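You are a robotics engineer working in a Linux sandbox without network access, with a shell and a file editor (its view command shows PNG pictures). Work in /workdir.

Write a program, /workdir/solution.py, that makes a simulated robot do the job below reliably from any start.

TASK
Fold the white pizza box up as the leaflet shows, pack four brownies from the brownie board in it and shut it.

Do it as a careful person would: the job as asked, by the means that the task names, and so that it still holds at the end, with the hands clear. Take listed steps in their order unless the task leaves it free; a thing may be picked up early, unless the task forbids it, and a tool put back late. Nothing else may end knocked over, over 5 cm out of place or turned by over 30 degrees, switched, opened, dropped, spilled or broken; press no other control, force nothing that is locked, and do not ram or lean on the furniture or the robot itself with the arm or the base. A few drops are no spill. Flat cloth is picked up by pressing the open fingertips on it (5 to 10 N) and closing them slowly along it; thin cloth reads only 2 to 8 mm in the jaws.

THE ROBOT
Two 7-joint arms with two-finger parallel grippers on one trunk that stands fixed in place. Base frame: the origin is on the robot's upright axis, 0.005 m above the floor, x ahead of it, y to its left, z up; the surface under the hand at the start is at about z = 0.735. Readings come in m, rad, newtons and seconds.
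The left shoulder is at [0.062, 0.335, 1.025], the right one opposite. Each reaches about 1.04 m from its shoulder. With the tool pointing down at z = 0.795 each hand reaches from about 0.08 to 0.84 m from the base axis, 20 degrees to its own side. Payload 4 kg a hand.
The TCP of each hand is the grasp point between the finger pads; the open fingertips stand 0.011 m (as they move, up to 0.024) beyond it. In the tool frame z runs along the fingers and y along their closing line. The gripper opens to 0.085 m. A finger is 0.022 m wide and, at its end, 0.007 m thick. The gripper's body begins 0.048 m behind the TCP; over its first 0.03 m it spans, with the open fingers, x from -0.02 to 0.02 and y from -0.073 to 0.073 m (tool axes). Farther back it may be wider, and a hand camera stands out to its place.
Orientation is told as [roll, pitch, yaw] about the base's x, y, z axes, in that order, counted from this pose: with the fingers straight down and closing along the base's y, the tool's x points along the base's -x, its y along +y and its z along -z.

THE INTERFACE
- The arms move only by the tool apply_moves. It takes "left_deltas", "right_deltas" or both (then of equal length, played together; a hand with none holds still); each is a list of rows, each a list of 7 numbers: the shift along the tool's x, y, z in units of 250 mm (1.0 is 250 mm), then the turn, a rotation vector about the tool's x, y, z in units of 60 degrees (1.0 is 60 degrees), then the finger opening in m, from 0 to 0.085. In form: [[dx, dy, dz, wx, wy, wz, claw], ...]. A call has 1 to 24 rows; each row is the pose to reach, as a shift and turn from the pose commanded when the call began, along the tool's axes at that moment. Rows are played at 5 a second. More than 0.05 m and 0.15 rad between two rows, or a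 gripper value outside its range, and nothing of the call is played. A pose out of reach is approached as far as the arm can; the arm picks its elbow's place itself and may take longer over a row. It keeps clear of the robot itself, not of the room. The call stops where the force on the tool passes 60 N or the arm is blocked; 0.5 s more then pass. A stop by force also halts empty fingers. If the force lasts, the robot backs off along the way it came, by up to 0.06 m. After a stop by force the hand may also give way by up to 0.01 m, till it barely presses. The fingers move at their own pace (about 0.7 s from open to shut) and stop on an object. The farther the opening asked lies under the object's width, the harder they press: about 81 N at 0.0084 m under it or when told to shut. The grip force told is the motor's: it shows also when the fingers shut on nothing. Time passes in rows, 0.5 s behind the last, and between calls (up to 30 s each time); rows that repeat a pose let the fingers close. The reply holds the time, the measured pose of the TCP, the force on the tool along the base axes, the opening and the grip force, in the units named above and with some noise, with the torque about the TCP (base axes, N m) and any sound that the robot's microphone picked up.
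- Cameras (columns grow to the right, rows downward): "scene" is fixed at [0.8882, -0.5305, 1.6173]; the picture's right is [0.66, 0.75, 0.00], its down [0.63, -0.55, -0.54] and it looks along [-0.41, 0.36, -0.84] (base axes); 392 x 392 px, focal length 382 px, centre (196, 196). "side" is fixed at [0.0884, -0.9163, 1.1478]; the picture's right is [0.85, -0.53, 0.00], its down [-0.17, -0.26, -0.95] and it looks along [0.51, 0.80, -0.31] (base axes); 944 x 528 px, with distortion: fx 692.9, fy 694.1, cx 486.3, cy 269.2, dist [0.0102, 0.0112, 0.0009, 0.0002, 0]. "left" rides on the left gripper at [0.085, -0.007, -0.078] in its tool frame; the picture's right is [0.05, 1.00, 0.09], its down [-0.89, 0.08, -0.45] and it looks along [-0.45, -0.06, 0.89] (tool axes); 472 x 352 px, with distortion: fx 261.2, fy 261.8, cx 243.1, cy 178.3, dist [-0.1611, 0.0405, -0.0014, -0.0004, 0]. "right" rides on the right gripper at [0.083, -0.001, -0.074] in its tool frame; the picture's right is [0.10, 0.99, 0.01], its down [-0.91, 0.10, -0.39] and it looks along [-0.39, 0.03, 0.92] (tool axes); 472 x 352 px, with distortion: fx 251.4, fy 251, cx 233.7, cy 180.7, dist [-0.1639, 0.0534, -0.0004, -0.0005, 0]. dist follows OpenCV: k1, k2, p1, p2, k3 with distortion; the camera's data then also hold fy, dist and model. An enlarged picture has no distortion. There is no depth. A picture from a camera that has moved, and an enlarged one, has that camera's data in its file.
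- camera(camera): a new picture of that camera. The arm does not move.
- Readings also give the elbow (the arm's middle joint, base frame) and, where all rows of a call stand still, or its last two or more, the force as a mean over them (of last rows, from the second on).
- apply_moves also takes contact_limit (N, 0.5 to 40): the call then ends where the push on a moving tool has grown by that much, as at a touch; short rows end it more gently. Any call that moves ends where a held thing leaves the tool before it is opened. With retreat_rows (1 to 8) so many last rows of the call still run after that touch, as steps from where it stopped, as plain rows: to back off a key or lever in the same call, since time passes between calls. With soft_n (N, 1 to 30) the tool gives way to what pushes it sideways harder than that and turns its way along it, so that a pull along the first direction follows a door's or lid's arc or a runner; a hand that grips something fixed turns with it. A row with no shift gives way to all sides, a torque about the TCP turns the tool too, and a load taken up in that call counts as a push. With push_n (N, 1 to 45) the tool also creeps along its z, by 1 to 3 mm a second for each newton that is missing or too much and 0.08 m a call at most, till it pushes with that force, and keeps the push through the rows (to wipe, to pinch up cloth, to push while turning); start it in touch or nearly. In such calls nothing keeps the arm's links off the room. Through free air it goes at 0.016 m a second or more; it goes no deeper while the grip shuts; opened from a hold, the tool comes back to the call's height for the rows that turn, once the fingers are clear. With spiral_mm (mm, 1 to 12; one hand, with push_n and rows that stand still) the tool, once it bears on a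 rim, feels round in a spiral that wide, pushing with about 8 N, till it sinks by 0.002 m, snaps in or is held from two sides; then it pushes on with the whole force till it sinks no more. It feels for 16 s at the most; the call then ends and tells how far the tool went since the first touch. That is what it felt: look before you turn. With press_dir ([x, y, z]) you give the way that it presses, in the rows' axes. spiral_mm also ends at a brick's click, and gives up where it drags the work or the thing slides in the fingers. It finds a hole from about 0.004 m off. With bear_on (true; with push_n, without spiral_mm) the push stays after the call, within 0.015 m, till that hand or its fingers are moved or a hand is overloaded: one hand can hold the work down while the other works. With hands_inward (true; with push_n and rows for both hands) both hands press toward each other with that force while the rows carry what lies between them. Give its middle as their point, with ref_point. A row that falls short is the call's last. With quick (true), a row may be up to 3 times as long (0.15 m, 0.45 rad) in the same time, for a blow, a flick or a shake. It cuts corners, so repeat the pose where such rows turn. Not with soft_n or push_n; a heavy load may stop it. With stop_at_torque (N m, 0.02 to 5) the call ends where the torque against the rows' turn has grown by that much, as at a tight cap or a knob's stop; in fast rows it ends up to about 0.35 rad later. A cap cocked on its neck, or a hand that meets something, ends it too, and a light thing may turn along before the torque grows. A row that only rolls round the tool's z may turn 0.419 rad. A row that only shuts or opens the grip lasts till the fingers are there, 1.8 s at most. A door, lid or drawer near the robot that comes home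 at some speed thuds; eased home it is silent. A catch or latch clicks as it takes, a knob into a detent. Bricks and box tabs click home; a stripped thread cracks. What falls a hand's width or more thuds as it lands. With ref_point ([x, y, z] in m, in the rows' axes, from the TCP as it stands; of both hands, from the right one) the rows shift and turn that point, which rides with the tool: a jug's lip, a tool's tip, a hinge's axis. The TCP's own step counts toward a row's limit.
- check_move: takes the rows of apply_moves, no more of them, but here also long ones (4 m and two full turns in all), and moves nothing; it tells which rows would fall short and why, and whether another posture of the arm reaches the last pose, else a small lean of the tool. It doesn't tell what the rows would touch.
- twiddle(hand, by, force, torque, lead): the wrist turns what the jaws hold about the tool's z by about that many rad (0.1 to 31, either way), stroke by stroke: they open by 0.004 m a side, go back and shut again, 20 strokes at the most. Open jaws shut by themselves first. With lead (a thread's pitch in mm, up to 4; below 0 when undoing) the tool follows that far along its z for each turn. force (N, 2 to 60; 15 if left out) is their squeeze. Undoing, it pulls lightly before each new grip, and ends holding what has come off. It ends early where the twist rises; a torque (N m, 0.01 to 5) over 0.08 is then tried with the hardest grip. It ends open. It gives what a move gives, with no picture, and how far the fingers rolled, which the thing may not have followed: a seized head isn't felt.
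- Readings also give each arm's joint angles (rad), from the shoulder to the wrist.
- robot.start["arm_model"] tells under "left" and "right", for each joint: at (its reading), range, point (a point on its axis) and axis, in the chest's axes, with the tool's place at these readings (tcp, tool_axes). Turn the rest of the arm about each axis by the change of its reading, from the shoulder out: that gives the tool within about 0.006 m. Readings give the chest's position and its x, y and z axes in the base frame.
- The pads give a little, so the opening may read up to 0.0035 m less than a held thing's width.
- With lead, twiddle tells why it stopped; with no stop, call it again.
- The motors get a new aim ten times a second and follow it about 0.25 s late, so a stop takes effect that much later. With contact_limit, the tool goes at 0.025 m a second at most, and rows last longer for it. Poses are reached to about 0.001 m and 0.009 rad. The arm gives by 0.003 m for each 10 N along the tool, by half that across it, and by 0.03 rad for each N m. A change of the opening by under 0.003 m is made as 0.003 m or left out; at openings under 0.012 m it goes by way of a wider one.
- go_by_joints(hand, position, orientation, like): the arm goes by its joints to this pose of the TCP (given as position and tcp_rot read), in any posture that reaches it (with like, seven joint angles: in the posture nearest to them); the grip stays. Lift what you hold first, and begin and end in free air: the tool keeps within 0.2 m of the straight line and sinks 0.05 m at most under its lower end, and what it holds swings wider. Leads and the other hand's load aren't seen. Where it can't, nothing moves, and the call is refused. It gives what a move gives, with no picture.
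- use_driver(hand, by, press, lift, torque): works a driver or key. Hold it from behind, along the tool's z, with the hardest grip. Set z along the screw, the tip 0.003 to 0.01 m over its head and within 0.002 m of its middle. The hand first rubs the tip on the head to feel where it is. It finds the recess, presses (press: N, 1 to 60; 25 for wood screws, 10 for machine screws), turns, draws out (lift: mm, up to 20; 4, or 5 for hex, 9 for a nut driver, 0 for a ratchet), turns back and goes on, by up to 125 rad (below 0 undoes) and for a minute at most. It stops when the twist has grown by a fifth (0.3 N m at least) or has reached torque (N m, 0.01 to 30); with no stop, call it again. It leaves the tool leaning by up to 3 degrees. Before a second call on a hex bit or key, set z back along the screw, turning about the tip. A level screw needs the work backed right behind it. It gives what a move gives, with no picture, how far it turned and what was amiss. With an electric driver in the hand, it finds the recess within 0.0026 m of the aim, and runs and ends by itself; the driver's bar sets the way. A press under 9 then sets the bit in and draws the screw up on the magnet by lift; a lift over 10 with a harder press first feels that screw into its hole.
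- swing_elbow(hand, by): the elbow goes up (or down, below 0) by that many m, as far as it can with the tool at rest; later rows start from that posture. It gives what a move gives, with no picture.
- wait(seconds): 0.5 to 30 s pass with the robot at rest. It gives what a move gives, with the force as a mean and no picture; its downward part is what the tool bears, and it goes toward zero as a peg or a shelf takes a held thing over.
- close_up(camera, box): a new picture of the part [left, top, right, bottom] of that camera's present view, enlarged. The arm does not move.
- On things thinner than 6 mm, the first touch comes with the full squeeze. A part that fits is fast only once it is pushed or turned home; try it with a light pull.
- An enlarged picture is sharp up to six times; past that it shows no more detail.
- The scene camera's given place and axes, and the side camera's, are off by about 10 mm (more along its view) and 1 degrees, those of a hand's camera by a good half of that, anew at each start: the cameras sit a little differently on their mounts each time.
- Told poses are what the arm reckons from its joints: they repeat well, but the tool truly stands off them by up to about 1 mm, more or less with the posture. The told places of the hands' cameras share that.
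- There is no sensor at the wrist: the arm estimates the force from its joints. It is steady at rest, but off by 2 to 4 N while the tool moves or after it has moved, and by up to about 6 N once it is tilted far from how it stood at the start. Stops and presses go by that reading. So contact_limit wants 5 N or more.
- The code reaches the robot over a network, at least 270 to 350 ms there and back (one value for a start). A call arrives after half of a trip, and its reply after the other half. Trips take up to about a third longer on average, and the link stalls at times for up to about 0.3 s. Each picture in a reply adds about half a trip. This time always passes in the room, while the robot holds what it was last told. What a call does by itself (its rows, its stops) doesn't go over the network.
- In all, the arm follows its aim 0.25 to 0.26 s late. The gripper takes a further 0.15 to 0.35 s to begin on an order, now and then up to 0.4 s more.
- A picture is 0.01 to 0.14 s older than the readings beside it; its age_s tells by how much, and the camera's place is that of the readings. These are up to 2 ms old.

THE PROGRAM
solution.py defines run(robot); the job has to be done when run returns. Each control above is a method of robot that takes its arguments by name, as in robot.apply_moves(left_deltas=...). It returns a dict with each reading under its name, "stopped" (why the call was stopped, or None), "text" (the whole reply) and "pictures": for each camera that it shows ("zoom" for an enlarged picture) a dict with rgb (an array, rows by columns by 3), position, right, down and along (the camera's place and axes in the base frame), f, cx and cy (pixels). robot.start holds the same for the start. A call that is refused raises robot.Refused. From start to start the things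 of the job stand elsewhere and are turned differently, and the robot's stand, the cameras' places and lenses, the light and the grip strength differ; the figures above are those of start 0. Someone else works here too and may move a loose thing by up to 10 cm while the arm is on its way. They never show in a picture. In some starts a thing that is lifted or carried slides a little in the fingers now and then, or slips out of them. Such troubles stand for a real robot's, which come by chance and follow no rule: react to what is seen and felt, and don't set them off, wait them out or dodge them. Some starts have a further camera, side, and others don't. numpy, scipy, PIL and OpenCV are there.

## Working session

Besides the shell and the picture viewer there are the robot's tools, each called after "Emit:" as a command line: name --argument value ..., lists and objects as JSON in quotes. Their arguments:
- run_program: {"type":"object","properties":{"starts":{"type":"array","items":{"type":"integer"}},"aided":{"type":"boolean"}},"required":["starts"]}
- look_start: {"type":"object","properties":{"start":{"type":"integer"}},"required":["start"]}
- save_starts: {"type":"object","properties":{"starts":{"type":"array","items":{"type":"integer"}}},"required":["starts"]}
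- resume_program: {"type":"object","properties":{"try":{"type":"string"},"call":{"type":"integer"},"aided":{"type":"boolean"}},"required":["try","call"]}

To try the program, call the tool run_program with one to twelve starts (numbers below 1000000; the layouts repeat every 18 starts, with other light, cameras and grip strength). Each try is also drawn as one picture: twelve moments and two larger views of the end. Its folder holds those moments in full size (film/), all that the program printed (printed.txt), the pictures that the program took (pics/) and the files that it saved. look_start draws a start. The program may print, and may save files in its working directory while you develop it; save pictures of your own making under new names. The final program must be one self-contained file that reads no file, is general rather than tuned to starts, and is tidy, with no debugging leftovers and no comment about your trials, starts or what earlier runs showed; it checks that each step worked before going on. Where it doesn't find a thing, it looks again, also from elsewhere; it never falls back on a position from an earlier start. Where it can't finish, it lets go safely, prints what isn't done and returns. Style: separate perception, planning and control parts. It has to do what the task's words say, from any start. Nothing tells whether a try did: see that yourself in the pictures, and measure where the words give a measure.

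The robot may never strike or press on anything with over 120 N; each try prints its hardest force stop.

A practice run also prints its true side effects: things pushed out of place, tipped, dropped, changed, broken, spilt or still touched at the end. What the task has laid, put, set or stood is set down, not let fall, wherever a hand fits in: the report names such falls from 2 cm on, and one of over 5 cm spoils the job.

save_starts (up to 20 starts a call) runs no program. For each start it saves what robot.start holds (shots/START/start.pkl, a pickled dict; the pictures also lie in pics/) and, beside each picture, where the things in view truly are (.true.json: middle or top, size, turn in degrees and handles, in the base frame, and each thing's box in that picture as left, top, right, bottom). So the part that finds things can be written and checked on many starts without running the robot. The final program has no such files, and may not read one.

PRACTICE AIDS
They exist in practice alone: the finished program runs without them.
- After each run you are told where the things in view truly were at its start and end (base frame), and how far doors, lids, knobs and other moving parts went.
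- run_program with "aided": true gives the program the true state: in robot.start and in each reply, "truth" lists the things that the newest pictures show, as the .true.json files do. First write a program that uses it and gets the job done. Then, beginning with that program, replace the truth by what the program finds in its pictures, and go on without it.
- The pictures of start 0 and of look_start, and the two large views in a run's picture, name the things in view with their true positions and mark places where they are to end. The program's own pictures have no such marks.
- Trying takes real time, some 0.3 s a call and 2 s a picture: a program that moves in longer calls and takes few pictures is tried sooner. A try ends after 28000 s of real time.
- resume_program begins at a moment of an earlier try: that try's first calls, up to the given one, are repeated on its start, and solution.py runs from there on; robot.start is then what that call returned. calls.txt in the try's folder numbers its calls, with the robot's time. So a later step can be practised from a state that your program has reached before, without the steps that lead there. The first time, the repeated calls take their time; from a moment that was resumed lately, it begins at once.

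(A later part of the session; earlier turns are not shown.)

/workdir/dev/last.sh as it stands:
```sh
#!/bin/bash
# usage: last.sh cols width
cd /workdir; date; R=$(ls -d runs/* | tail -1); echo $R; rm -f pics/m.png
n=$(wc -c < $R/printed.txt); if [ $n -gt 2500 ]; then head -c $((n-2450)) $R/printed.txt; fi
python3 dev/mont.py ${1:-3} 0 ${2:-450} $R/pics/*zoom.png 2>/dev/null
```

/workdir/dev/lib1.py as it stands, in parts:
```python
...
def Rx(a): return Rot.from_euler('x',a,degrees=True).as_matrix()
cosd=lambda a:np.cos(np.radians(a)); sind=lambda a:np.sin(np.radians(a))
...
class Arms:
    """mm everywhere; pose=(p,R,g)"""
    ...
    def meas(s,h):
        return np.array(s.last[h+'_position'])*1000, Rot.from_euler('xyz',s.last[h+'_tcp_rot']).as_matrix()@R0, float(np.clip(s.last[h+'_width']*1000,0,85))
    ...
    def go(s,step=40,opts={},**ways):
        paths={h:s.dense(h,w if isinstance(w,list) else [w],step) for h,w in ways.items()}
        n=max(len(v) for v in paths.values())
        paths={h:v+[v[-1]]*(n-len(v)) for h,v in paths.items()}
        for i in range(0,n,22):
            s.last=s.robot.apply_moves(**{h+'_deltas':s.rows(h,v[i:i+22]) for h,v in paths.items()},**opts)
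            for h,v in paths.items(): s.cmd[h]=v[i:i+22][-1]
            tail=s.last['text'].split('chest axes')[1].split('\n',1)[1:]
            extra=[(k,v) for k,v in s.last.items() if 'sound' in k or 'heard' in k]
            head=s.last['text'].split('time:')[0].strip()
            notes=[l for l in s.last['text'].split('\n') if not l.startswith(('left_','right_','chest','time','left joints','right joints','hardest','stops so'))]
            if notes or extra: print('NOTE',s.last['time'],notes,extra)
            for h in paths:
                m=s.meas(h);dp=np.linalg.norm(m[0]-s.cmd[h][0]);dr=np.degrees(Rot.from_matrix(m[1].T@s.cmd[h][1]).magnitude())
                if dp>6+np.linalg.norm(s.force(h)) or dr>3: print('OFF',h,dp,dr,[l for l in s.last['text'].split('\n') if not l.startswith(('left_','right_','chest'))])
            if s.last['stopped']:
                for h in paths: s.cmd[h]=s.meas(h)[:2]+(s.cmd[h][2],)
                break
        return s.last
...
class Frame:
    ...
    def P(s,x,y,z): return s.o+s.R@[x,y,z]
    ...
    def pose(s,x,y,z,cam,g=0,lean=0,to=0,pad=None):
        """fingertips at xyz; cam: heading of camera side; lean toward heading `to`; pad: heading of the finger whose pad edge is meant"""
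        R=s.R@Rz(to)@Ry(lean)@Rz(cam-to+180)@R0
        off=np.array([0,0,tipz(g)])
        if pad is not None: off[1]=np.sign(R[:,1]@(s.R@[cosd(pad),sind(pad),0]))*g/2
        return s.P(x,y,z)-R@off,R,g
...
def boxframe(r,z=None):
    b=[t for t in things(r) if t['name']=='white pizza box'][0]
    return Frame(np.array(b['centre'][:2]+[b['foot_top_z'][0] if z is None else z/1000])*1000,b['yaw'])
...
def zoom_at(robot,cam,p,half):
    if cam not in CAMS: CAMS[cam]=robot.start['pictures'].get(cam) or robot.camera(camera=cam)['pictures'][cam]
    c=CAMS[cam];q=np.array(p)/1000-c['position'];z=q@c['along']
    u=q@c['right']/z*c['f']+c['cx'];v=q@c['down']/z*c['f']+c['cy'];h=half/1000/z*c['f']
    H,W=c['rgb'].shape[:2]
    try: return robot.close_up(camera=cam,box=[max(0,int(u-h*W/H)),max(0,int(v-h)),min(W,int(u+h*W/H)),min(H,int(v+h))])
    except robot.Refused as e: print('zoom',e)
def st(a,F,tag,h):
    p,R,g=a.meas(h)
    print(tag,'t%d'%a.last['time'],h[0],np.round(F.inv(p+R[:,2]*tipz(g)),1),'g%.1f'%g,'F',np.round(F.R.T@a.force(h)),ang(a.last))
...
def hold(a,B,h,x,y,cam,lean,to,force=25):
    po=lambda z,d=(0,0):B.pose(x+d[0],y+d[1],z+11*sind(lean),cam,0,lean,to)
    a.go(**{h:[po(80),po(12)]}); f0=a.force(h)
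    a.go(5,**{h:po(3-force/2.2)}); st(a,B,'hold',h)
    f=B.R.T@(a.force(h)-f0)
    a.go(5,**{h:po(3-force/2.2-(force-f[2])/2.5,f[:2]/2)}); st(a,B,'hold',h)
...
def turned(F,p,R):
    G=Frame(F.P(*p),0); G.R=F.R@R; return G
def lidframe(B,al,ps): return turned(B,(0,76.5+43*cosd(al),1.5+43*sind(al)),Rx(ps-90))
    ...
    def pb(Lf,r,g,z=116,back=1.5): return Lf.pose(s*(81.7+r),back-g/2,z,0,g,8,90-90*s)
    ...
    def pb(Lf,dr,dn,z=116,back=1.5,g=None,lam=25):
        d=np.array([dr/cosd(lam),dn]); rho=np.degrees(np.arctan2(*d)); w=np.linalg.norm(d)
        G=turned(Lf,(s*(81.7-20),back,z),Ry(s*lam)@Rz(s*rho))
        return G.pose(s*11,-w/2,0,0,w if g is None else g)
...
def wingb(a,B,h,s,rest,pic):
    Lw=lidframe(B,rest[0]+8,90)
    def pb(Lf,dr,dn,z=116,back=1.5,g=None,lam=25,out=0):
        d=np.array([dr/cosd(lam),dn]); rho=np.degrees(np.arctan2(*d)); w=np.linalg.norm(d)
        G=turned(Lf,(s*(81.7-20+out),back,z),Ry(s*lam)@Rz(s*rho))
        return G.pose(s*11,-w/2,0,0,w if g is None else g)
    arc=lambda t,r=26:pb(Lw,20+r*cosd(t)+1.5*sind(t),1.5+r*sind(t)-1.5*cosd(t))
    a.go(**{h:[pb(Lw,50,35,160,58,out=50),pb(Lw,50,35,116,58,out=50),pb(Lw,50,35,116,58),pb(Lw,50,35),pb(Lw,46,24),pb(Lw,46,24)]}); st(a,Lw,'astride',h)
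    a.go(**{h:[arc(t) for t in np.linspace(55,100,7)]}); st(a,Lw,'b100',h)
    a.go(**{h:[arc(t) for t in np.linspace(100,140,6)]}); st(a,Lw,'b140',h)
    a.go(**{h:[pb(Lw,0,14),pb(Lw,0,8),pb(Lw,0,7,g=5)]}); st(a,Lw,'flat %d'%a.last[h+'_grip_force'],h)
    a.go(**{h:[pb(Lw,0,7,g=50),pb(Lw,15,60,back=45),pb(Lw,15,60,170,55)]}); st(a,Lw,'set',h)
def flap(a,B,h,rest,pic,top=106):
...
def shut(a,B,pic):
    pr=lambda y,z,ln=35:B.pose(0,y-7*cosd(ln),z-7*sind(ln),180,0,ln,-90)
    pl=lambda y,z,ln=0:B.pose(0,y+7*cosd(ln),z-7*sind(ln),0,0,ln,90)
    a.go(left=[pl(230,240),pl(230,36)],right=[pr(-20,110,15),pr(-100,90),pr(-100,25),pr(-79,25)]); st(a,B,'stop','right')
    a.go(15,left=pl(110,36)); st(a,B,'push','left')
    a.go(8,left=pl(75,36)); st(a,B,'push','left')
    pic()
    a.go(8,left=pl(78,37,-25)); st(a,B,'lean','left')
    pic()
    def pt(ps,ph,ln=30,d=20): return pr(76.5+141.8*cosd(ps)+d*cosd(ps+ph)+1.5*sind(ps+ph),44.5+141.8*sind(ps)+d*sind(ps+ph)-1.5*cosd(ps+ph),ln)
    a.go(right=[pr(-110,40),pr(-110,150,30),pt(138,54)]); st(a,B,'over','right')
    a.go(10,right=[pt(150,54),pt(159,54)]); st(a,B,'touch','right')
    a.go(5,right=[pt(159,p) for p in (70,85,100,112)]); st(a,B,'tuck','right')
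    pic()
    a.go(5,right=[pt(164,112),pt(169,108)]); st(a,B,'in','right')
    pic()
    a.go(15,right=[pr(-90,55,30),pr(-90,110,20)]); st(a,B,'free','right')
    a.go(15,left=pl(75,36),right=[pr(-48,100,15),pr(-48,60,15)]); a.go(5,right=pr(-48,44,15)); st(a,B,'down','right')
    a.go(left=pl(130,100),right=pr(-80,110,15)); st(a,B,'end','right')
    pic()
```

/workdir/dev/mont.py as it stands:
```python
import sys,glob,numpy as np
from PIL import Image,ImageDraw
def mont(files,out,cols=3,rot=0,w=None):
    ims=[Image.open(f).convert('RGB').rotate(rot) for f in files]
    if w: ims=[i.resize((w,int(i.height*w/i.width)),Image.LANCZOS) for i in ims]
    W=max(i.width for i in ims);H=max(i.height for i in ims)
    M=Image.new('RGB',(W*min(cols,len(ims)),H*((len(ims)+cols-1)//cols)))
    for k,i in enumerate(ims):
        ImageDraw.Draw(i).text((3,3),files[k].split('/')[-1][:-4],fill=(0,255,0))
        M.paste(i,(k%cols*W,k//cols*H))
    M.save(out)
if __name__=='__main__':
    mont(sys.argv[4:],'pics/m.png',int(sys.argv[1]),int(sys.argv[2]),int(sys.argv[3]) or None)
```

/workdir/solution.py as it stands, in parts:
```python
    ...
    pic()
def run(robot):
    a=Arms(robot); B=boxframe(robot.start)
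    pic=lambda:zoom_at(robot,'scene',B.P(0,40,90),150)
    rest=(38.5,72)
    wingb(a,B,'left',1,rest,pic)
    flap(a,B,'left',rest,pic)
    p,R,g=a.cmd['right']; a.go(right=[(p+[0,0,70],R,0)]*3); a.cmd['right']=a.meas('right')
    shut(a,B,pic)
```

Emit:
resume_program --try "035_start2" --call 146 --aided true

```text
start 2: the program ran to its end; ended at 384 s after 32 calls; force stops 0; side effects: none; picture: runs/036_start2/film.png
truly, at the start (base frame, m): white pizza box middle [0.477, 0.198, 0.736], turned -92.0 degrees; brownie middle [0.445, -0.04, 0.761], turned -142.0 degrees; white pizza box inside top [0.479, 0.198, 0.737], turned -92.0 degrees; brownie middle [0.418, -0.147, 0.761], turned 60.0 degrees; brownie middle [0.503, -0.207, 0.761], turned -26.0 degrees; brownie middle [0.539, -0.077, 0.761], turned -102.0 degrees; brownie board middle [0.472, -0.126, 0.741], turned 67.0 degrees; white pizza box back wall middle [0.575, 0.194, 0.736], turned to -0.0 degrees (shut 90.0, open 0.0); white pizza box right side middle [0.473, 0.09, 0.736], turned to 0.0 degrees (shut 90.0, open 0.0); white pizza box right back ear middle [0.57, 0.086, 0.736], turned to 0.0 degrees (shut 90.0, open 0.0); box leaflet middle [0.759, -0.16, 0.867], turned -87.0 degrees; white pizza box front wall middle [0.379, 0.202, 0.736], turned to -0.0 degrees (shut 90.0, open 0.0); white pizza box left side middle [0.481, 0.306, 0.736], turned to 0.0 degrees (shut 90.0, open 0.0); white pizza box left back ear middle [0.579, 0.302, 0.736], turned to 0.0 degrees (shut 90.0, open 0.0); white pizza box lid middle [0.668, 0.191, 0.736], turned to 0.0 degrees (shut 90.0, open 0.0); white pizza box right front ear middle [0.372, 0.094, 0.736], turned to -0.0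 degrees (shut 90.0, open 0.0)
truly, at the end (base frame, m): white pizza box middle [0.437, 0.154, 0.736], turned -31.0 degrees; brownie middle [0.445, -0.04, 0.761], turned -142.0 degrees; white pizza box inside top [0.438, 0.156, 0.737], turned -31.0 degrees; brownie middle [0.418, -0.147, 0.761], turned 60.0 degrees; brownie middle [0.503, -0.207, 0.761], turned -26.0 degrees; brownie middle [0.539, -0.077, 0.761], turned -102.0 degrees; white pizza box wall top middle [0.399, 0.091, 0.779], turned to 83.8 degrees (shut 90.0, open 0.0); white pizza box inner wall middle [0.401, 0.094, 0.759], turned to 95.2 degrees (shut 90.0, open 0.0); white pizza box front wall middle [0.397, 0.088, 0.758], turned to 89.3 degrees (shut 90.0, open 0.0); white pizza box lid middle [0.499, 0.258, 0.834], turned to 41.7 degrees (shut 90.0, open 0.0); white pizza box right front ear middle [0.451, 0.061, 0.758], turned to 89.5 degrees (shut 90.0, open 0.0); white pizza box right lid wing middle [0.569, 0.2, 0.839], turned to 60.6 degrees (shut 90.0, open 0.0); white pizza box left front ear middle [0.348, 0.122, 0.758], turned to 89.5 degrees (shut 90.0, open 0.0); white pizza box lid flap middle [0.506, 0.27, 0.922], turned to -1.3 degrees (shut 90.0, open 0.0); white pizza box right side middle [0.512, 0.11, 0.758], turned to 88.7 degrees (shut 90.0, open 0.0); white pizza box left side middle [0.362, 0.199, 0.758], turned to 88.7 degrees (shut 90.0, open 0.0)
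truly, parts that move: white pizza box back wall turns from 90 (shut) to 0 (open) degrees: -0 at the start, -0 to 59.3 on the way, 42.9 at the end; white pizza box right side turns from 90 (shut) to 0 (open) degrees: 0 at the start, 0 to 88.7 on the way, 88.7 at the end; white pizza box right back ear turns from 90 (shut) to 0 (open) degrees: 0 at the start, 0 to 92.4 on the way, 92.3 at the end; white pizza box front wall turns from 90 (shut) to 0 (open) degrees: -0 at the start, -0 to 89.3 on the way, 89.3 at the end; white pizza box left side turns from 90 (shut) to 0 (open) degrees: 0 at the start, 0 to 88.7 on the way, 88.7 at the end; white pizza box left back ear turns from 90 (shut) to 0 (open) degrees: 0 at the start, 0 to 92.4 on the way, 92.3 at the end; white pizza box lid turns from 90 (shut) to 0 (open) degrees: 0 at the start, 0 to 61.1 on the way, 41.7 at the end; white pizza box right front ear turns from 90 (shut) to 0 (open) degrees: -0 at the start, -0 to 89.5 on the way, 89.5 at the end
urn about the tool's z of: [3.316, -4.887]"]
bent t348 l [ 81.1 303.4  42.5] g0.0 F [-1.  2.  3.]  box 451 172 y-30 t0
OFF left 106.41638462050759 24.27597279126065 ['time: 351.6', "left joints allow a turn about the tool's z of: [3.142, -4.887]"]
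back t351 l [ 60.2 268.8 123.4] g0.0 F [-0.  1.  2.]  box 451 172 y-30 t0
OFF left 108.8322439946164 24.204694664788097 ['time: 353.7', "left joints allow a turn about the tool's z of: [2.793, -4.712]"]
set t353 l [ 44.1 247.4 217.9] g30.0 F [-0.  3.  0.]  box 451 172 y-30 t0
OFF right 17.81403940716425 0.6401350552578069 ['time: 355.8', "right joints allow a turn about the tool's z of: [5.585, -2.094]"]
OFF left 109.29636725852733 24.0891408437557 ['time: 359.7', "left joints allow a turn about the tool's z of: [2.443, -4.538]", "right joints allow a turn about the tool's z of: [6.283, -3.491]"]
stop t359 r [  0.2 -84.7  21.6] g0.0 F [-1. -2. -3.]  box 450 171 y-30 t0
OFF left 77.31730313556415 24.0556020043161 ['time: 362.1', "left joints allow a turn about the tool's z of: [2.967, -4.712]"]
push t362 l [ 50.  173.   30.3] g0.0 F [ 0.  2. -1.]  box 450 171 y-30 t0 BW=40 L=40
OFF left 71.65769372279203 24.0556020043161 ['time: 363.9', "left joints allow a turn about the tool's z of: [2.967, -4.887]"]
push t363 l [ 36.2 141.   34.5] g0.0 F [0. 1. 1.]  box 448 172 y-29 t0 BW=50 L=47
OFF left 71.34488945813443 23.970762916276307 ['time: 366.2', "left joints allow a turn about the tool's z of: [3.491, -4.363]"]
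lean t366 l [ 37.1 143.9  37.9] g0.0 F [-0.  1.  2.]  box 448 172 y-29 t0 BW=59 L=61
over t369 r [  0.6 -55.3 132.8] g0.0 F [-1. -2. -1.]  box 445 168 y-29 t0 L=59
touch t371 r [  0.4 -79.6  82.8] g0.0 F [-0.  0. -0.]  box 445 167 y-29 t0
tuck t373 r [  0.3 -63.7  71.9] g0.0 F [-1. -1. -1.]  box 444 166 y-29 t0
in t376 r [  0.5 -68.3  47.4] g0.0 F [-1.  0. -0.]  box 443 165 y-30 t0 BW=57 L=57
free t378 r [  0.3 -96.8 108.1] g0.0 F [ 0. -1. -3.]  box 441 162 y-30 t0
OFF left 71.495448475968 23.954764879580452 ['time: 380.7', "left joints allow a turn about the tool's z of: [2.967, -4.712]", "right joints allow a turn about the tool's z of: [5.585, -2.269]"]
down t382 r [  0.2 -54.9  42.4] g0.0 F [ 1. -0.  0.]  box 437 154 y-31 t0 BW=42 L=44
OFF left 86.47109254197805 23.988689998901556 ['time: 383.7', "left joints allow a turn about the tool's z of: [2.793, -4.712]", "right joints allow a turn about the tool's z of: [5.76, -2.269]"]
end t383 r [  0.  -87.2 108.5] g0.0 F [-1. -0. -2.]  box 437 154 y-31 t0 L=41
```

```bash
cd /workdir && dev/last.sh 4 370
```

```text
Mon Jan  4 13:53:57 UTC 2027
runs/036_start2
NOTE 331.2 ['left hand out of reach, approached as far as the arm can: row 14 (row 14: joint 6 at its end (1 is at the shoulder); short by 0.005 m and 0.105 rad)'] []
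OFF left 85.81807314660722 21.090992279084997 ['time: 331.2', 'left hand out of reach, approached as far as the arm can: row 14 (row 14: joint 6 at its end (1 is at the shoulder); short by 0.005 m and 0.105 rad)', "left joints allow a turn about the tool's z of: [3.316, -2.793]"]
OFF left 85.46708668009892 21.135581080744938 ['time: 332.6', "left joints allow a turn about the tool's z of: [3.316, -2.618]"]
astride t332 l [130.9  54.9 154.3] g56.0 F [2. 2. 0.]  box 451 172 y-30 t0 FW=89 IW=95 LBE=92 LFE=89 LS=88 RBE=92 RFE=89 RLW=60 RS=88 WT=83
OFF left 88.68650986516529 21.002076185606626 ['time: 335.5', "left joints allow a turn about the tool's z of: [2.967, -3.316]"]
b100 t335 l [120.   54.7 159.2] g32.4 F [-1. -1.  1.]  box 451 172 y-30 t0 BW=38
OFF left 90.22154243627084 21.485338689590602 ['time: 337.5', "left joints allow a turn about the tool's z of: [2.443, -3.84]"]
b140 t337 l [114.2  55.  162.6] g19.2 F [-1.  3.  0.]  box 451 172 y-30 t0
OFF left 90.28829759835018 21.096159470303817 ['time: 340.0', "left joints allow a turn about the tool's z of: [2.443, -3.84]"]
flat 0 t340 l [114.5  60.7 162. ] g4.8 F [-0.  1.  1.]  box 451 172 y-30 t0
NOTE 341.5 ['left hand out of reach, approached as far as the arm can: row 3 (row 3: joint 6 at its end (1 is at the shoulder); short by 0.005 m and 0.052 rad)'] []
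OFF left 63.71342963453306 23.89825926826281 ['time: 341.5', 'left hand out of reach, approached as far as the arm can: row 3 (row 3: joint 6 at its end (1 is at the shoulder); short by 0.005 m and 0.052 rad)', "left joints allow a turn about the tool's z of: [2.443, -3.665]"]
set t341 l [125.6  72.9 158. ] g62.0 F [2. 2. 2.]  box 451 172 y-30 t0
OFF left 104.30872669759519 24.15472308118758 ['time: 343.8', "left joints allow a turn about the tool's z of: [2.269, -4.538]"]
OFF left 105.86265899552545 24.120414513840934 ['time: 345.6', "left joints allow a turn about the tool's z of: [2.094, -4.538]"]
flap 67 t345 l [ 44.6 235.9 160.8] g0.0 F [ 2. -1. -0.]  box 451 172 y-30 t0
OFF left 114.64659796036035 24.285364643583268 ['time: 348.6', "left joints allow a turn about the tool's z of: [3.316, -4.887]"]
bent 
```

View /workdir/pics/m.png

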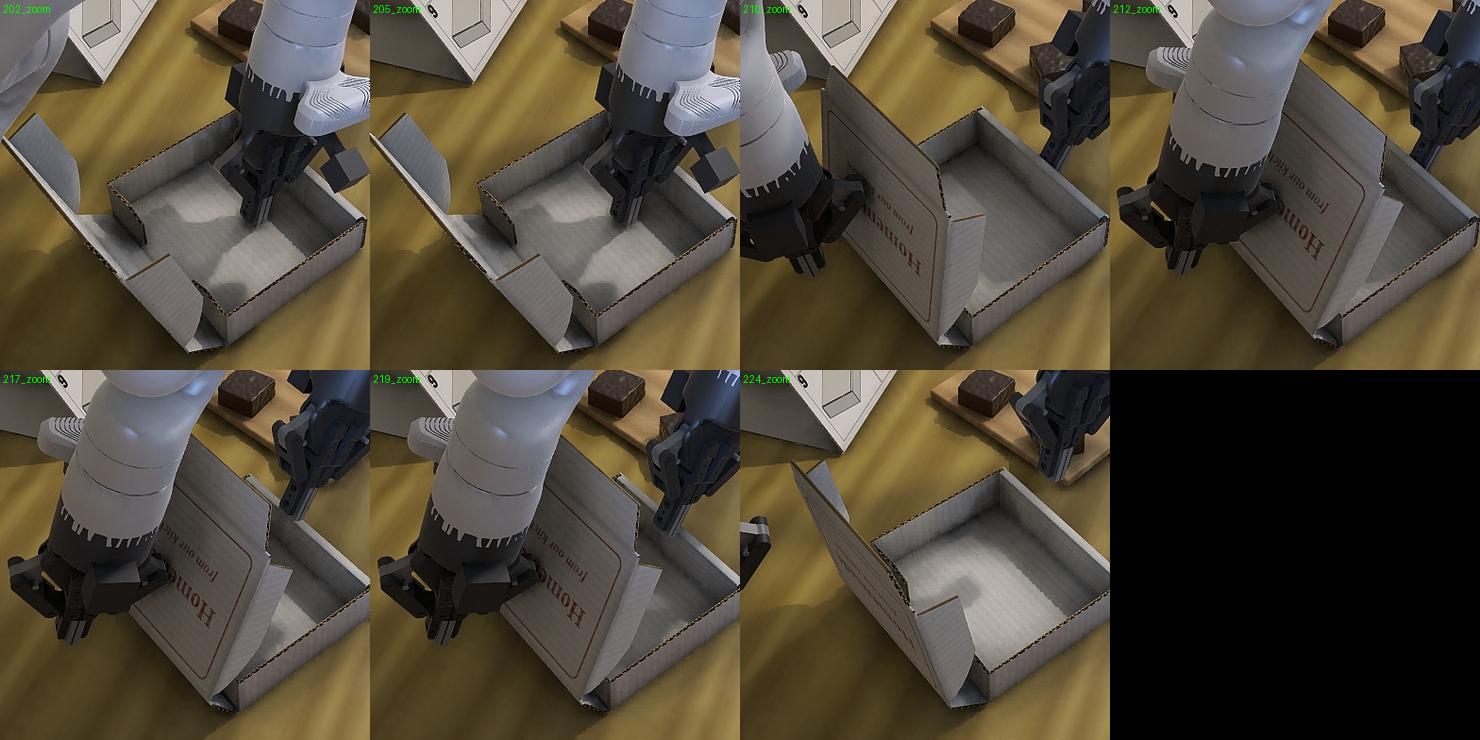

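```bash
cd /workdir && python3 - <<'EOF'
s=open('dev/lib1.py').read()
s=s.replace("            if notes or extra: print('NOTE',s.last['time'],notes,extra)\n","            if notes or extra: print('NOTE',s.last['time'],notes)\n            if 'out of reach' in s.last['text']: raise SystemError('reach')\n")
s=s.replace("print('OFF',h,dp,dr,[l for l in s.last['text'].split('\\n') if not l.startswith(('left_','right_','chest'))])","print('OFF',h,int(dp),int(dr))")
s=s.replace("[pb(Lw,50,35,160,58,out=50),pb(Lw,50,35,116,58,out=50),pb(Lw,50,35,116,58),pb(Lw,50,35)","[pb(Lw,50,35,170,58,out=55,lam=0),pb(Lw,50,35,116,58,out=55,lam=0),pb(Lw,50,35,116,58),pb(Lw,50,35)")
s=s.replace("pb(Lw,15,60,170,55)]","pb(Lw,15,60,190,60,lam=0,out=10)]")
open('dev/lib1.py','w').write(s)
t=open('solution.py').read()
open('solution.py','w').write(s+t[t.index('def run(robot)'):])
EOF
```

```text
(no output)
```

Emit:
resume_program --try "035_start2" --call 146 --aided true

```text
start 2: the program ran to its end; ended at 385 s after 32 calls; force stops 3, the hardest at 71 N; side effects: treat board was pushed out of place; picture: runs/037_start2/film.png
truly, at the start (base frame, m): white pizza box middle [0.477, 0.198, 0.736], turned -92.0 degrees; brownie middle [0.445, -0.04, 0.761], turned -142.0 degrees; white pizza box inside top [0.479, 0.198, 0.737], turned -92.0 degrees; brownie middle [0.418, -0.147, 0.761], turned 60.0 degrees; brownie middle [0.503, -0.207, 0.761], turned -26.0 degrees; brownie middle [0.539, -0.077, 0.761], turned -102.0 degrees; brownie board middle [0.472, -0.126, 0.741], turned 67.0 degrees; white pizza box back wall middle [0.575, 0.194, 0.736], turned to -0.0 degrees (shut 90.0, open 0.0); white pizza box right side middle [0.473, 0.09, 0.736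], turned to 0.0 degrees (shut 90.0, open 0.0); white pizza box right back ear middle [0.57, 0.086, 0.736], turned to 0.0 degrees (shut 90.0, open 0.0); box leaflet middle [0.759, -0.16, 0.867], turned -87.0 degrees; white pizza box front wall middle [0.379, 0.202, 0.736], turned to -0.0 degrees (shut 90.0, open 0.0); white pizza box left side middle [0.481, 0.306, 0.736], turned to 0.0 degrees (shut 90.0, open 0.0); white pizza box left back ear middle [0.579, 0.302, 0.736], turned to 0.0 degrees (shut 90.0, open 0.0); white pizza box lid middle [0.668, 0.191, 0.736], turned to 0.0 degrees (shut 90.0, open 0.0); white pizza box right front ear middle [0.372, 0.094, 0.736], turned to -0.0 degrees (shut 90.0, open 0.0)
truly, at the end (base frame, m): white pizza box middle [0.35, 0.012, 0.737], turned -31.0 degrees; brownie middle [0.397, -0.132, 0.761], turned -115.0 degrees; white pizza box inside top [0.351, 0.014, 0.738], turned -31.0 degrees; brownie middle [0.42, -0.24, 0.761], turned 86.0 degrees; brownie middle [0.523, -0.256, 0.761], turned 1.0 degrees; brownie middle [0.497, -0.124, 0.761], turned -76.0 degrees; white pizza box lid flap middle [0.472, 0.218, 0.832], turned to 63.4 degrees (shut 90.0, open 0.0); white pizza box right back ear middle [0.441, 0.042, 0.758], turned to 92.2 degrees (shut 90.0, open 0.0); white pizza box left back ear middle [0.333, 0.106, 0.758], turned to 92.2 degrees (shut 90.0, open 0.0); white pizza box back wall middle [0.4, 0.097, 0.738], turned to 5.0 degrees (shut 90.0, open 0.0); white pizza box lid middle [0.442, 0.167, 0.777], turned to 27.3 degrees (shut 90.0, open 0.0); white pizza box right side middle [0.425, -0.032, 0.758], turned to 88.8 degrees (shut 90.0, open 0.0); white pizza box right lid wing middle [0.509,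 0.12, 0.793], turned to 92.6 degrees (shut 90.0, open 0.0); white pizza box left lid wing middle [0.369, 0.203, 0.793], turned to 92.1 degrees (shut 90.0, open 0.0); white pizza box left side middle [0.275, 0.057, 0.758], turned to 88.8 degrees (shut 90.0, open 0.0); white pizza box wall top middle [0.313, -0.051, 0.781], turned to 83.9 degrees (shut 90.0, open 0.0)
truly, parts that move: white pizza box back wall turns from 90 (shut) to 0 (open) degrees: -0 at the start, -0 to 39.5 on the way, 5 at the end; white pizza box right side turns from 90 (shut) to 0 (open) degrees: 0 at the start, 0 to 88.8 on the way, 88.8 at the end; white pizza box right back ear turns from 90 (shut) to 0 (open) degrees: 0 at the start, 0 to 92.4 on the way, 92.2 at the end; white pizza box front wall turns from 90 (shut) to 0 (open) degrees: -0 at the start, -0 to 90.6 on the way, 89.3 at the end; white pizza box left side turns from 90 (shut) to 0 (open) degrees: 0 at the start, 0 to 88.8 on the way, 88.8 at the end; white pizza box left back ear turns from 90 (shut) to 0 (open) degrees: 0 at the start, 0 to 92.4 on the way, 92.2 at the end; white pizza box lid turns from 90 (shut) to 0 (open) degrees: 0 at the start, 0 to 62.4 on the way, 27.3 at the end; white pizza box right front ear turns from 90 (shut) to 0 (open) degrees: -0 at the start, -0 to -0 on the way, -0 at the end
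astride t334 l [ 89.9  -1.  102. ] g56.0 F [1. 3. 2.]  box 451 172 y-30 t0 FW=89 IW=95 L=46 LBE=92 LFE=89 LS=88 RLW=60 RS=88 WT=83
b100 t336 l [ 79.7  -4.8 107.2] g33.2 F [ 2.  2. -0.]  box 451 172 y-30 t0 L=38 RLW=95
b140 t338 l [ 73.9  -7.7 109.4] g19.6 F [ 5.  2. -0.]  box 450 173 y-29 t0 L=36 RLW=132
flat 49 t340 l [ 72.4  -2.3 110. ] g5.2 F [2. 0. 1.]  box 450 173 y-29 t0 RLW=172
set t343 l [ 90.1  32.8 189.1] g62.4 F [1. 2. 2.]  box 450 173 y-29 t0 BW=39 RBE=92
flap 80 t346 l [-19.4 157.2 173.3] g2.7 F [1. 1. 0.]  box 450 173 y-29 t0
bent t349 l [-19.2 246.3  64.6] g2.7 F [-3.  2. -0.]  box 450 173 y-29 t0 L=21 LF=101 LLW=92
back t352 l [-19.5 197.5 140.1] g2.7 F [-1. -1.  0.]  box 450 173 y-29 t0 L=31 LF=71
set t354 l [-19.9 161.9 232.5] g30.0 F [0. 2. 1.]  box 450 173 y-29 t0 BW=18 LF=53
OFF right 18 0
stop t359 r [  0.7 -89.3  19.6] g0.0 F [ 0. -8.  0.]  box 446 166 y-30 t2 LF=122 RLW=92
NOTE 361.6 ['stopped in row 5 (left hand): the force on the tool passed its limit at 71 N (the readings are from after the stop); the commanded pose is now the measured one']
OFF left 106 1
push t361 l [  5.  219.4  63.8] g4.8 F [-1.  7.  6.]  box 440 154 y-30 t0 L=44 LF=111
NOTE 364.2 ['stopped in row 9 (left hand): the force on the tool passed its limit at 65 N (the readings are from after the stop); the commanded pose is now the measured one']
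OFF left 116 3
push t364 l [  8.3 190.3  79.9] g0.0 F [1. 3. 4.]  box 436 145 y-31 t0 L=53 LF=102
NOTE 367.0 ['stopped in row 8 (left hand): the force on the tool passed its limit at 66 N (the readings are from after the stop); the commanded pose is now the measured one']
OFF left 110 15
lean t367 l [ 10.7 172.4  94.7] g0.0 F [1. 3. 5.]  box 435 141 y-31 t0 L=62
OFF right 28 3
over t369 r [  1.8 -82.3 121.7] g0.0 F [ 1. -1. -2.]  box 417 111 y-31 t2 L=43 LF=77
OFF right 30 3
touch t371 r [   1.8 -110.    72.8] g0.0 F [ 0. -0. -2.]  box 417 111 y-31 t2
OFF right 30 3
tuck t374 r [  2.1 -93.8  61.7] g0.0 F [-0. -0. -1.]  box 417 111 y-31 t2
OFF right 32 3
in t376 r [   2.3 -100.1   38.4] g0.0 F [-0.  1. -0.]  box 417 111 y-31 t2
OFF right 29 3
free t379 r [   1.5 -125.7   98.9] g0.0 F [ 0.  0. -2.]  box 415 107 y-31 t0 L=40 LF=75
OFF right 32 3
OFF right 33 3
down t383 r [  2.8 -87.5  30.8] g0.0 F [1. 1. 0.]  box 351 12 y-31 t0 BW=0 L=25 LF=99
OFF right 28 3
end t384 r [   2.  -115.4   99.3] g0.0 F [-0. -1. -1.]  box 350 12 y-31 t0 BW=5 L=27 LF=63
```

```bash
cd /workdir && dev/last.sh 4 370
```

```text
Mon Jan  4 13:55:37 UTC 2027
runs/037_start2
```

View /workdir/pics/m.png

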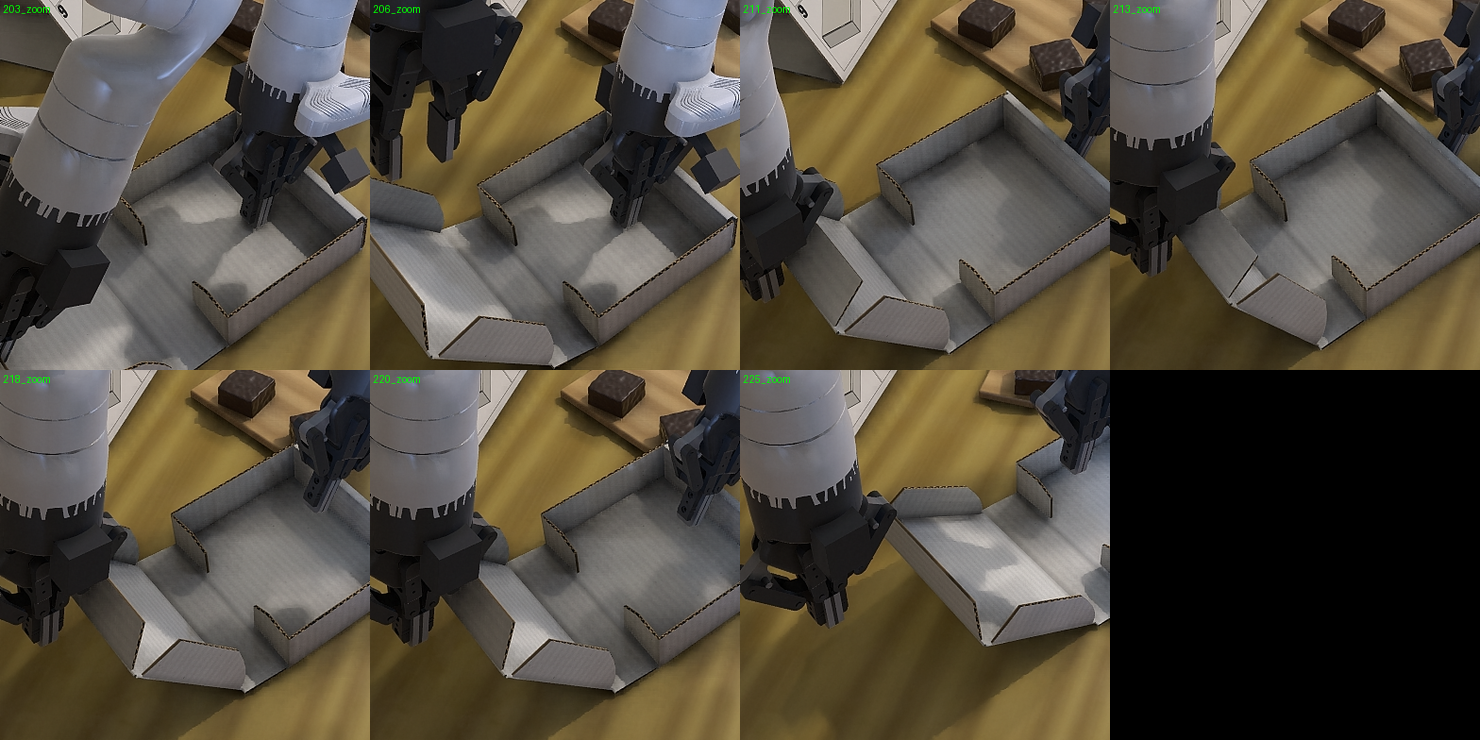

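```bash
cd /workdir && python3 - <<'EOF'
s=open('dev/lib1.py').read()
s=s.replace("""    a.go(left=[pl(230,240),pl(230,36)],right""","""    cn=lambda al,ps,ln:pl(76.5+43*cosd(al)+141.8*cosd(ps)-14*sind(ln)+4,1.5+43*sind(al)+141.8*sind(ps)-14*cosd(ln),ln)
    a.go(left=[pl(280,220,10),pl(290,90,30),cn(5,30,30)],right""")
s=s.replace("""    a.go(15,left=pl(110,36));""","""    a.go(20,left=[cn(18,50,30),cn(38,72,15),cn(55,100,0)]); st(a,B,'raise','left')
    a.go(15,left=pl(105,36));""")
open('dev/lib1.py','w').write(s)
open('solution.py','w').write(s+'''
def run(robot):
    a=Arms(robot); B=boxframe(robot.start)
    pic=lambda:zoom_at(robot,'scene',B.P(0,0,70),130)
    shut(a,B,pic)
''')
EOF
sed -n 155,162p runs/037_start2/calls.txt
```

```text
155 349.6 s apply_moves
156 350.0 s camera
157 350.4 s close_up
158 352.6 s apply_moves
159 354.6 s apply_moves
160 354.9 s close_up
161 356.7 s apply_moves
162 359.8 s apply_moves
```

Emit:
resume_program --try "037_start2" --call 159 --aided true

```text
start 2: the program ran to its end; ended at 387 s after 19 calls; force stops 1, the hardest at 78 N; side effects: none; picture: runs/038_start2/film.png
truly, at the start (base frame, m): white pizza box middle [0.477, 0.198, 0.736], turned -92.0 degrees; brownie middle [0.445, -0.04, 0.761], turned -142.0 degrees; white pizza box inside top [0.479, 0.198, 0.737], turned -92.0 degrees; brownie middle [0.418, -0.147, 0.761], turned 60.0 degrees; brownie middle [0.503, -0.207, 0.761], turned -26.0 degrees; brownie middle [0.539, -0.077, 0.761], turned -102.0 degrees; brownie board middle [0.472, -0.126, 0.741], turned 67.0 degrees; white pizza box back wall middle [0.575, 0.194, 0.736], turned to -0.0 degrees (shut 90.0, open 0.0); white pizza box right side middle [0.473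, 0.09, 0.736], turned to 0.0 degrees (shut 90.0, open 0.0); white pizza box right back ear middle [0.57, 0.086, 0.736], turned to 0.0 degrees (shut 90.0, open 0.0); box leaflet middle [0.759, -0.16, 0.867], turned -87.0 degrees; white pizza box front wall middle [0.379, 0.202, 0.736], turned to -0.0 degrees (shut 90.0, open 0.0); white pizza box left side middle [0.481, 0.306, 0.736], turned to 0.0 degrees (shut 90.0, open 0.0); white pizza box left back ear middle [0.579, 0.302, 0.736], turned to 0.0 degrees (shut 90.0, open 0.0); white pizza box lid middle [0.668, 0.191, 0.736], turned to 0.0 degrees (shut 90.0, open 0.0); white pizza box right front ear middle [0.372, 0.094, 0.736], turned to -0.0 degrees (shut 90.0, open 0.0)
truly, at the end (base frame, m): white pizza box middle [0.428, 0.132, 0.736], turned -29.0 degrees; brownie middle [0.445, -0.04, 0.761], turned -142.0 degrees; white pizza box inside top [0.429, 0.134, 0.737], turned -29.0 degrees; brownie middle [0.418, -0.147, 0.761], turned 60.0 degrees; brownie middle [0.503, -0.207, 0.761], turned -26.0 degrees; brownie middle [0.539, -0.077, 0.761], turned -102.0 degrees; white pizza box wall top middle [0.392, 0.068, 0.779], turned to 84.0 degrees (shut 90.0, open 0.0); white pizza box lid middle [0.478, 0.223, 0.822], turned to 78.7 degrees (shut 90.0, open 0.0); white pizza box inner wall middle [0.394, 0.071, 0.759], turned to 95.0 degrees (shut 90.0, open 0.0); white pizza box front wall middle [0.391, 0.065, 0.758], turned to 89.3 degrees (shut 90.0, open 0.0); white pizza box left front ear middle [0.34, 0.097, 0.758], turned to 89.5 degrees (shut 90.0, open 0.0); white pizza box lid flap middle [0.465, 0.199, 0.9], turned to 53.9 degrees (shut 90.0, open 0.0); white pizza box left lid wing middle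 [0.399, 0.248, 0.822], turned to 92.2 degrees (shut 90.0, open 0.0); white pizza box right lid wing middle [0.541, 0.17, 0.822], turned to 92.7 degrees (shut 90.0, open 0.0); white pizza box left side middle [0.352, 0.174, 0.758], turned to 88.8 degrees (shut 90.0, open 0.0); white pizza box right side middle [0.504, 0.09, 0.758], turned to 88.8 degrees (shut 90.0, open 0.0)
truly, parts that move: white pizza box back wall turns from 90 (shut) to 0 (open) degrees: -0 at the start, -0 to 39.5 on the way, 21.5 at the end; white pizza box right side turns from 90 (shut) to 0 (open) degrees: 0 at the start, 0 to 88.8 on the way, 88.8 at the end; white pizza box right back ear turns from 90 (shut) to 0 (open) degrees: 0 at the start, 0 to 169.1 on the way, 169.1 at the end; white pizza box front wall turns from 90 (shut) to 0 (open) degrees: -0 at the start, -0 to 90.5 on the way, 89.3 at the end; white pizza box left side turns from 90 (shut) to 0 (open) degrees: 0 at the start, 0 to 88.8 on the way, 88.8 at the end; white pizza box left back ear turns from 90 (shut) to 0 (open) degrees: 0 at the start, 0 to 169.3 on the way, 165.4 at the end; white pizza box lid turns from 90 (shut) to 0 (open) degrees: 0 at the start, 0 to 128.1 on the way, 78.7 at the end; white pizza box right front ear turns from 90 (shut) to 0 (open) degrees: -0 at the start, -0 to -0 on the way, -0 at the end
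OFF right 17 0
stop t357 r [  0.3 -92.1   4.9] g0.0 F [-1. -1. -2.]  box 448 169 y-29 t0 FW=89 IW=95 L=33 LF=53 LFE=89 LLW=92 LS=88 RLW=92 RS=88 WT=83
raise t361 l [  0.4  86.9 161.2] g0.0 F [2. 1. 1.]  box 445 165 y-29 t1 L=58
NOTE 363.6 ['stopped in row 8 (left hand): the force on the tool passed its limit at 78 N (the readings are from after the stop); the commanded pose is now the measured one']
OFF left 61 1
push t363 l [  3.7 100.2  96.7] g9.6 F [1. 2. 6.]  box 447 164 y-29 t0 BW=1 L=104 LF=58 RBE=118
push t366 l [ 1.8 82.9 37. ] g0.0 F [2. 2. 6.]  box 447 163 y-30 t0 BW=14 L=128 LBE=167 LLW=101 RBE=167 RLW=101
lean t368 l [-0. 85. 40.] g0.0 F [1. 3. 3.]  box 448 164 y-30 t0 BW=19 LF=53
OFF right 17 0
over t371 r [  0.1 -61.3 116.9] g0.0 F [ 1. -2. -2.]  box 448 164 y-30 t0 LBE=169 RBE=169
OFF right 16 0
touch t373 r [ -0.1 -86.8  66.7] g0.0 F [-1.  0. -1.]  box 448 164 y-30 t0
OFF right 17 0
tuck t376 r [  0.1 -69.8  55.8] g0.0 F [-1. -2. -2.]  box 448 164 y-30 t0
in t378 r [  0.3 -71.   46.4] g0.0 F [-0. -3. 21.]  box 448 164 y-30 t0
OFF right 16 0
free t381 r [   0.2 -103.3   92.7] g0.0 F [ 0. -0. -2.]  box 430 136 y-29 t0 BW=26 L=114 LBE=165
OFF right 16 0
OFF right 17 0
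down t384 r [  0.4 -62.3  26. ] g0.0 F [ 0. -1.  1.]  box 428 133 y-29 t0 BW=21 L=95
OFF right 16 0
end t386 r [  0.5 -93.8  92.9] g0.0 F [ 0.  0. -1.]  box 428 132 y-29 t0 L=78 LLW=92 RLW=92
```

```bash
cd /workdir && dev/last.sh 3 420
```

```text
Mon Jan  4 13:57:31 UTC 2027
runs/038_start2
```

View /workdir/pics/m.png

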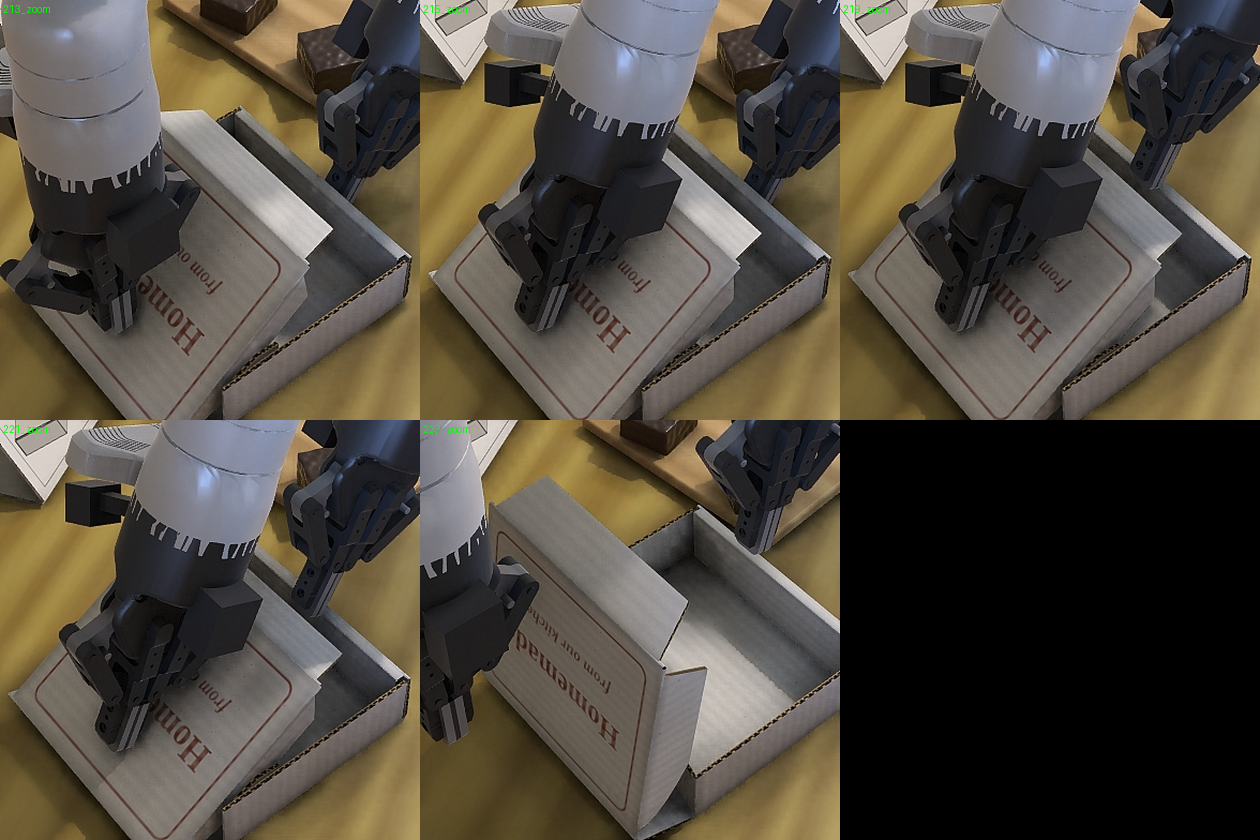

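```bash
cd /workdir && cat >> dev/lib1.py <<'EOF'
def sync(a,h,up=70):
    p,R,g=a.cmd[h]; a.go(**{h:[(p+[0,0,up],R,g)]*3}); a.cmd[h]=a.meas(h)[:2]+(g,)
def flap(a,B,h,rest,pic,top=100,low=(28,50)):
    def pf(al,ps,ph,g,z=12): return turned(lidframe(B,al,ps),(-40,0,141.8),Rx(ph)).pose(0,0,z,0,g)
    mid=lambda t:np.array(rest)*(1-t)+np.array(low)*t
    a.go(**{h:[pf(*rest,0,50,60),pf(*rest,0,50)]}); a.go(**{h:[pf(*rest,0,1)]*2}); st(a,B,'flap %d'%a.last[h+'_grip_force'],h)
    a.go(**{h:[pf(*mid(t),top*t,1) for t in np.linspace(0,1,11)]}); st(a,B,'bent',h)
    pic()
    a.go(**{h:[pf(*mid(t),50+(top-50)*t,1) for t in np.linspace(1,0,6)]}); st(a,B,'back',h)
    a.go(**{h:[pf(*rest,50,30)]*2+[pf(*rest,50,30,60)]}); st(a,B,'set',h)
def shut(a,B,pic):
    pr=lambda y,z,ln=35:B.pose(0,y-7*cosd(ln),z-7*sind(ln),180,0,ln,-90)
    pl=lambda y,z,ln=0:B.pose(0,y+7*cosd(ln),z-7*sind(ln),0,0,ln,90)
    a.go(left=[pl(120,240),pl(250,220),pl(250,8)],right=[pr(-20,110,15),pr(-100,90),pr(-100,25),pr(-79,25)]); st(a,B,'stop','right')
    a.go(15,left=pl(115,24)); st(a,B,'push','left')
    a.go(8,left=[pl(100,30),pl(88,37),pl(74,39)]); st(a,B,'push','left')
    pic()
    a.go(8,left=pl(77,38,-25)); st(a,B,'lean','left')
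    pic()
    def pt(ps,ph,ln=30,d=20): return pr(76.5+141.8*cosd(ps)+d*cosd(ps+ph)+1.5*sind(ps+ph),44.5+141.8*sind(ps)+d*sind(ps+ph)-1.5*cosd(ps+ph),ln)
    a.go(right=[pr(-110,40),pr(-110,150,30),pt(138,54)]); st(a,B,'over','right')
    a.go(10,right=[pt(150,54),pt(159,54)]); st(a,B,'touch','right')
    a.go(5,right=[pt(159,p) for p in (70,85,100,112)]); st(a,B,'tuck','right')
    pic()
    a.go(5,right=[pt(164,112),pt(169,108)]); st(a,B,'in','right')
    pic()
    a.go(15,right=[pr(-90,55,30),pr(-90,110,20)]); st(a,B,'free','right')
    a.go(15,left=pl(75,36),right=[pr(-48,100,15),pr(-48,60,15)]); a.go(5,right=pr(-48,44,15)); st(a,B,'down','right')
    a.go(left=pl(130,100),right=pr(-80,110,15)); st(a,B,'end','right')
    pic()
EOF
python3 - <<'EOF'
s=open('/workdir/dev/lib1.py').read()
s=s.replace("if 'out of reach' in s.last['text']: raise","if 'out of reach' in s.last['text'] or 'passed its limit' in s.last['text']: raise")
open('/workdir/dev/lib1.py','w').write(s)
open('/workdir/solution.py','w').write(s+'''
def run(robot):
    a=Arms(robot); B=boxframe(robot.start)
    pic=lambda:zoom_at(robot,'scene',B.P(0,0,70),130)
    sync(a,'right'); hold(a,B,'right',25,0,180,20,0,30)
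    flap(a,B,'left',(38.5,72),pic)
    a.go(right=B.pose(25,0,90,180,0,20,0)); B=boxframe(a.last)
    shut(a,B,pic)
''')
EOF
```

```text
(no output)
```

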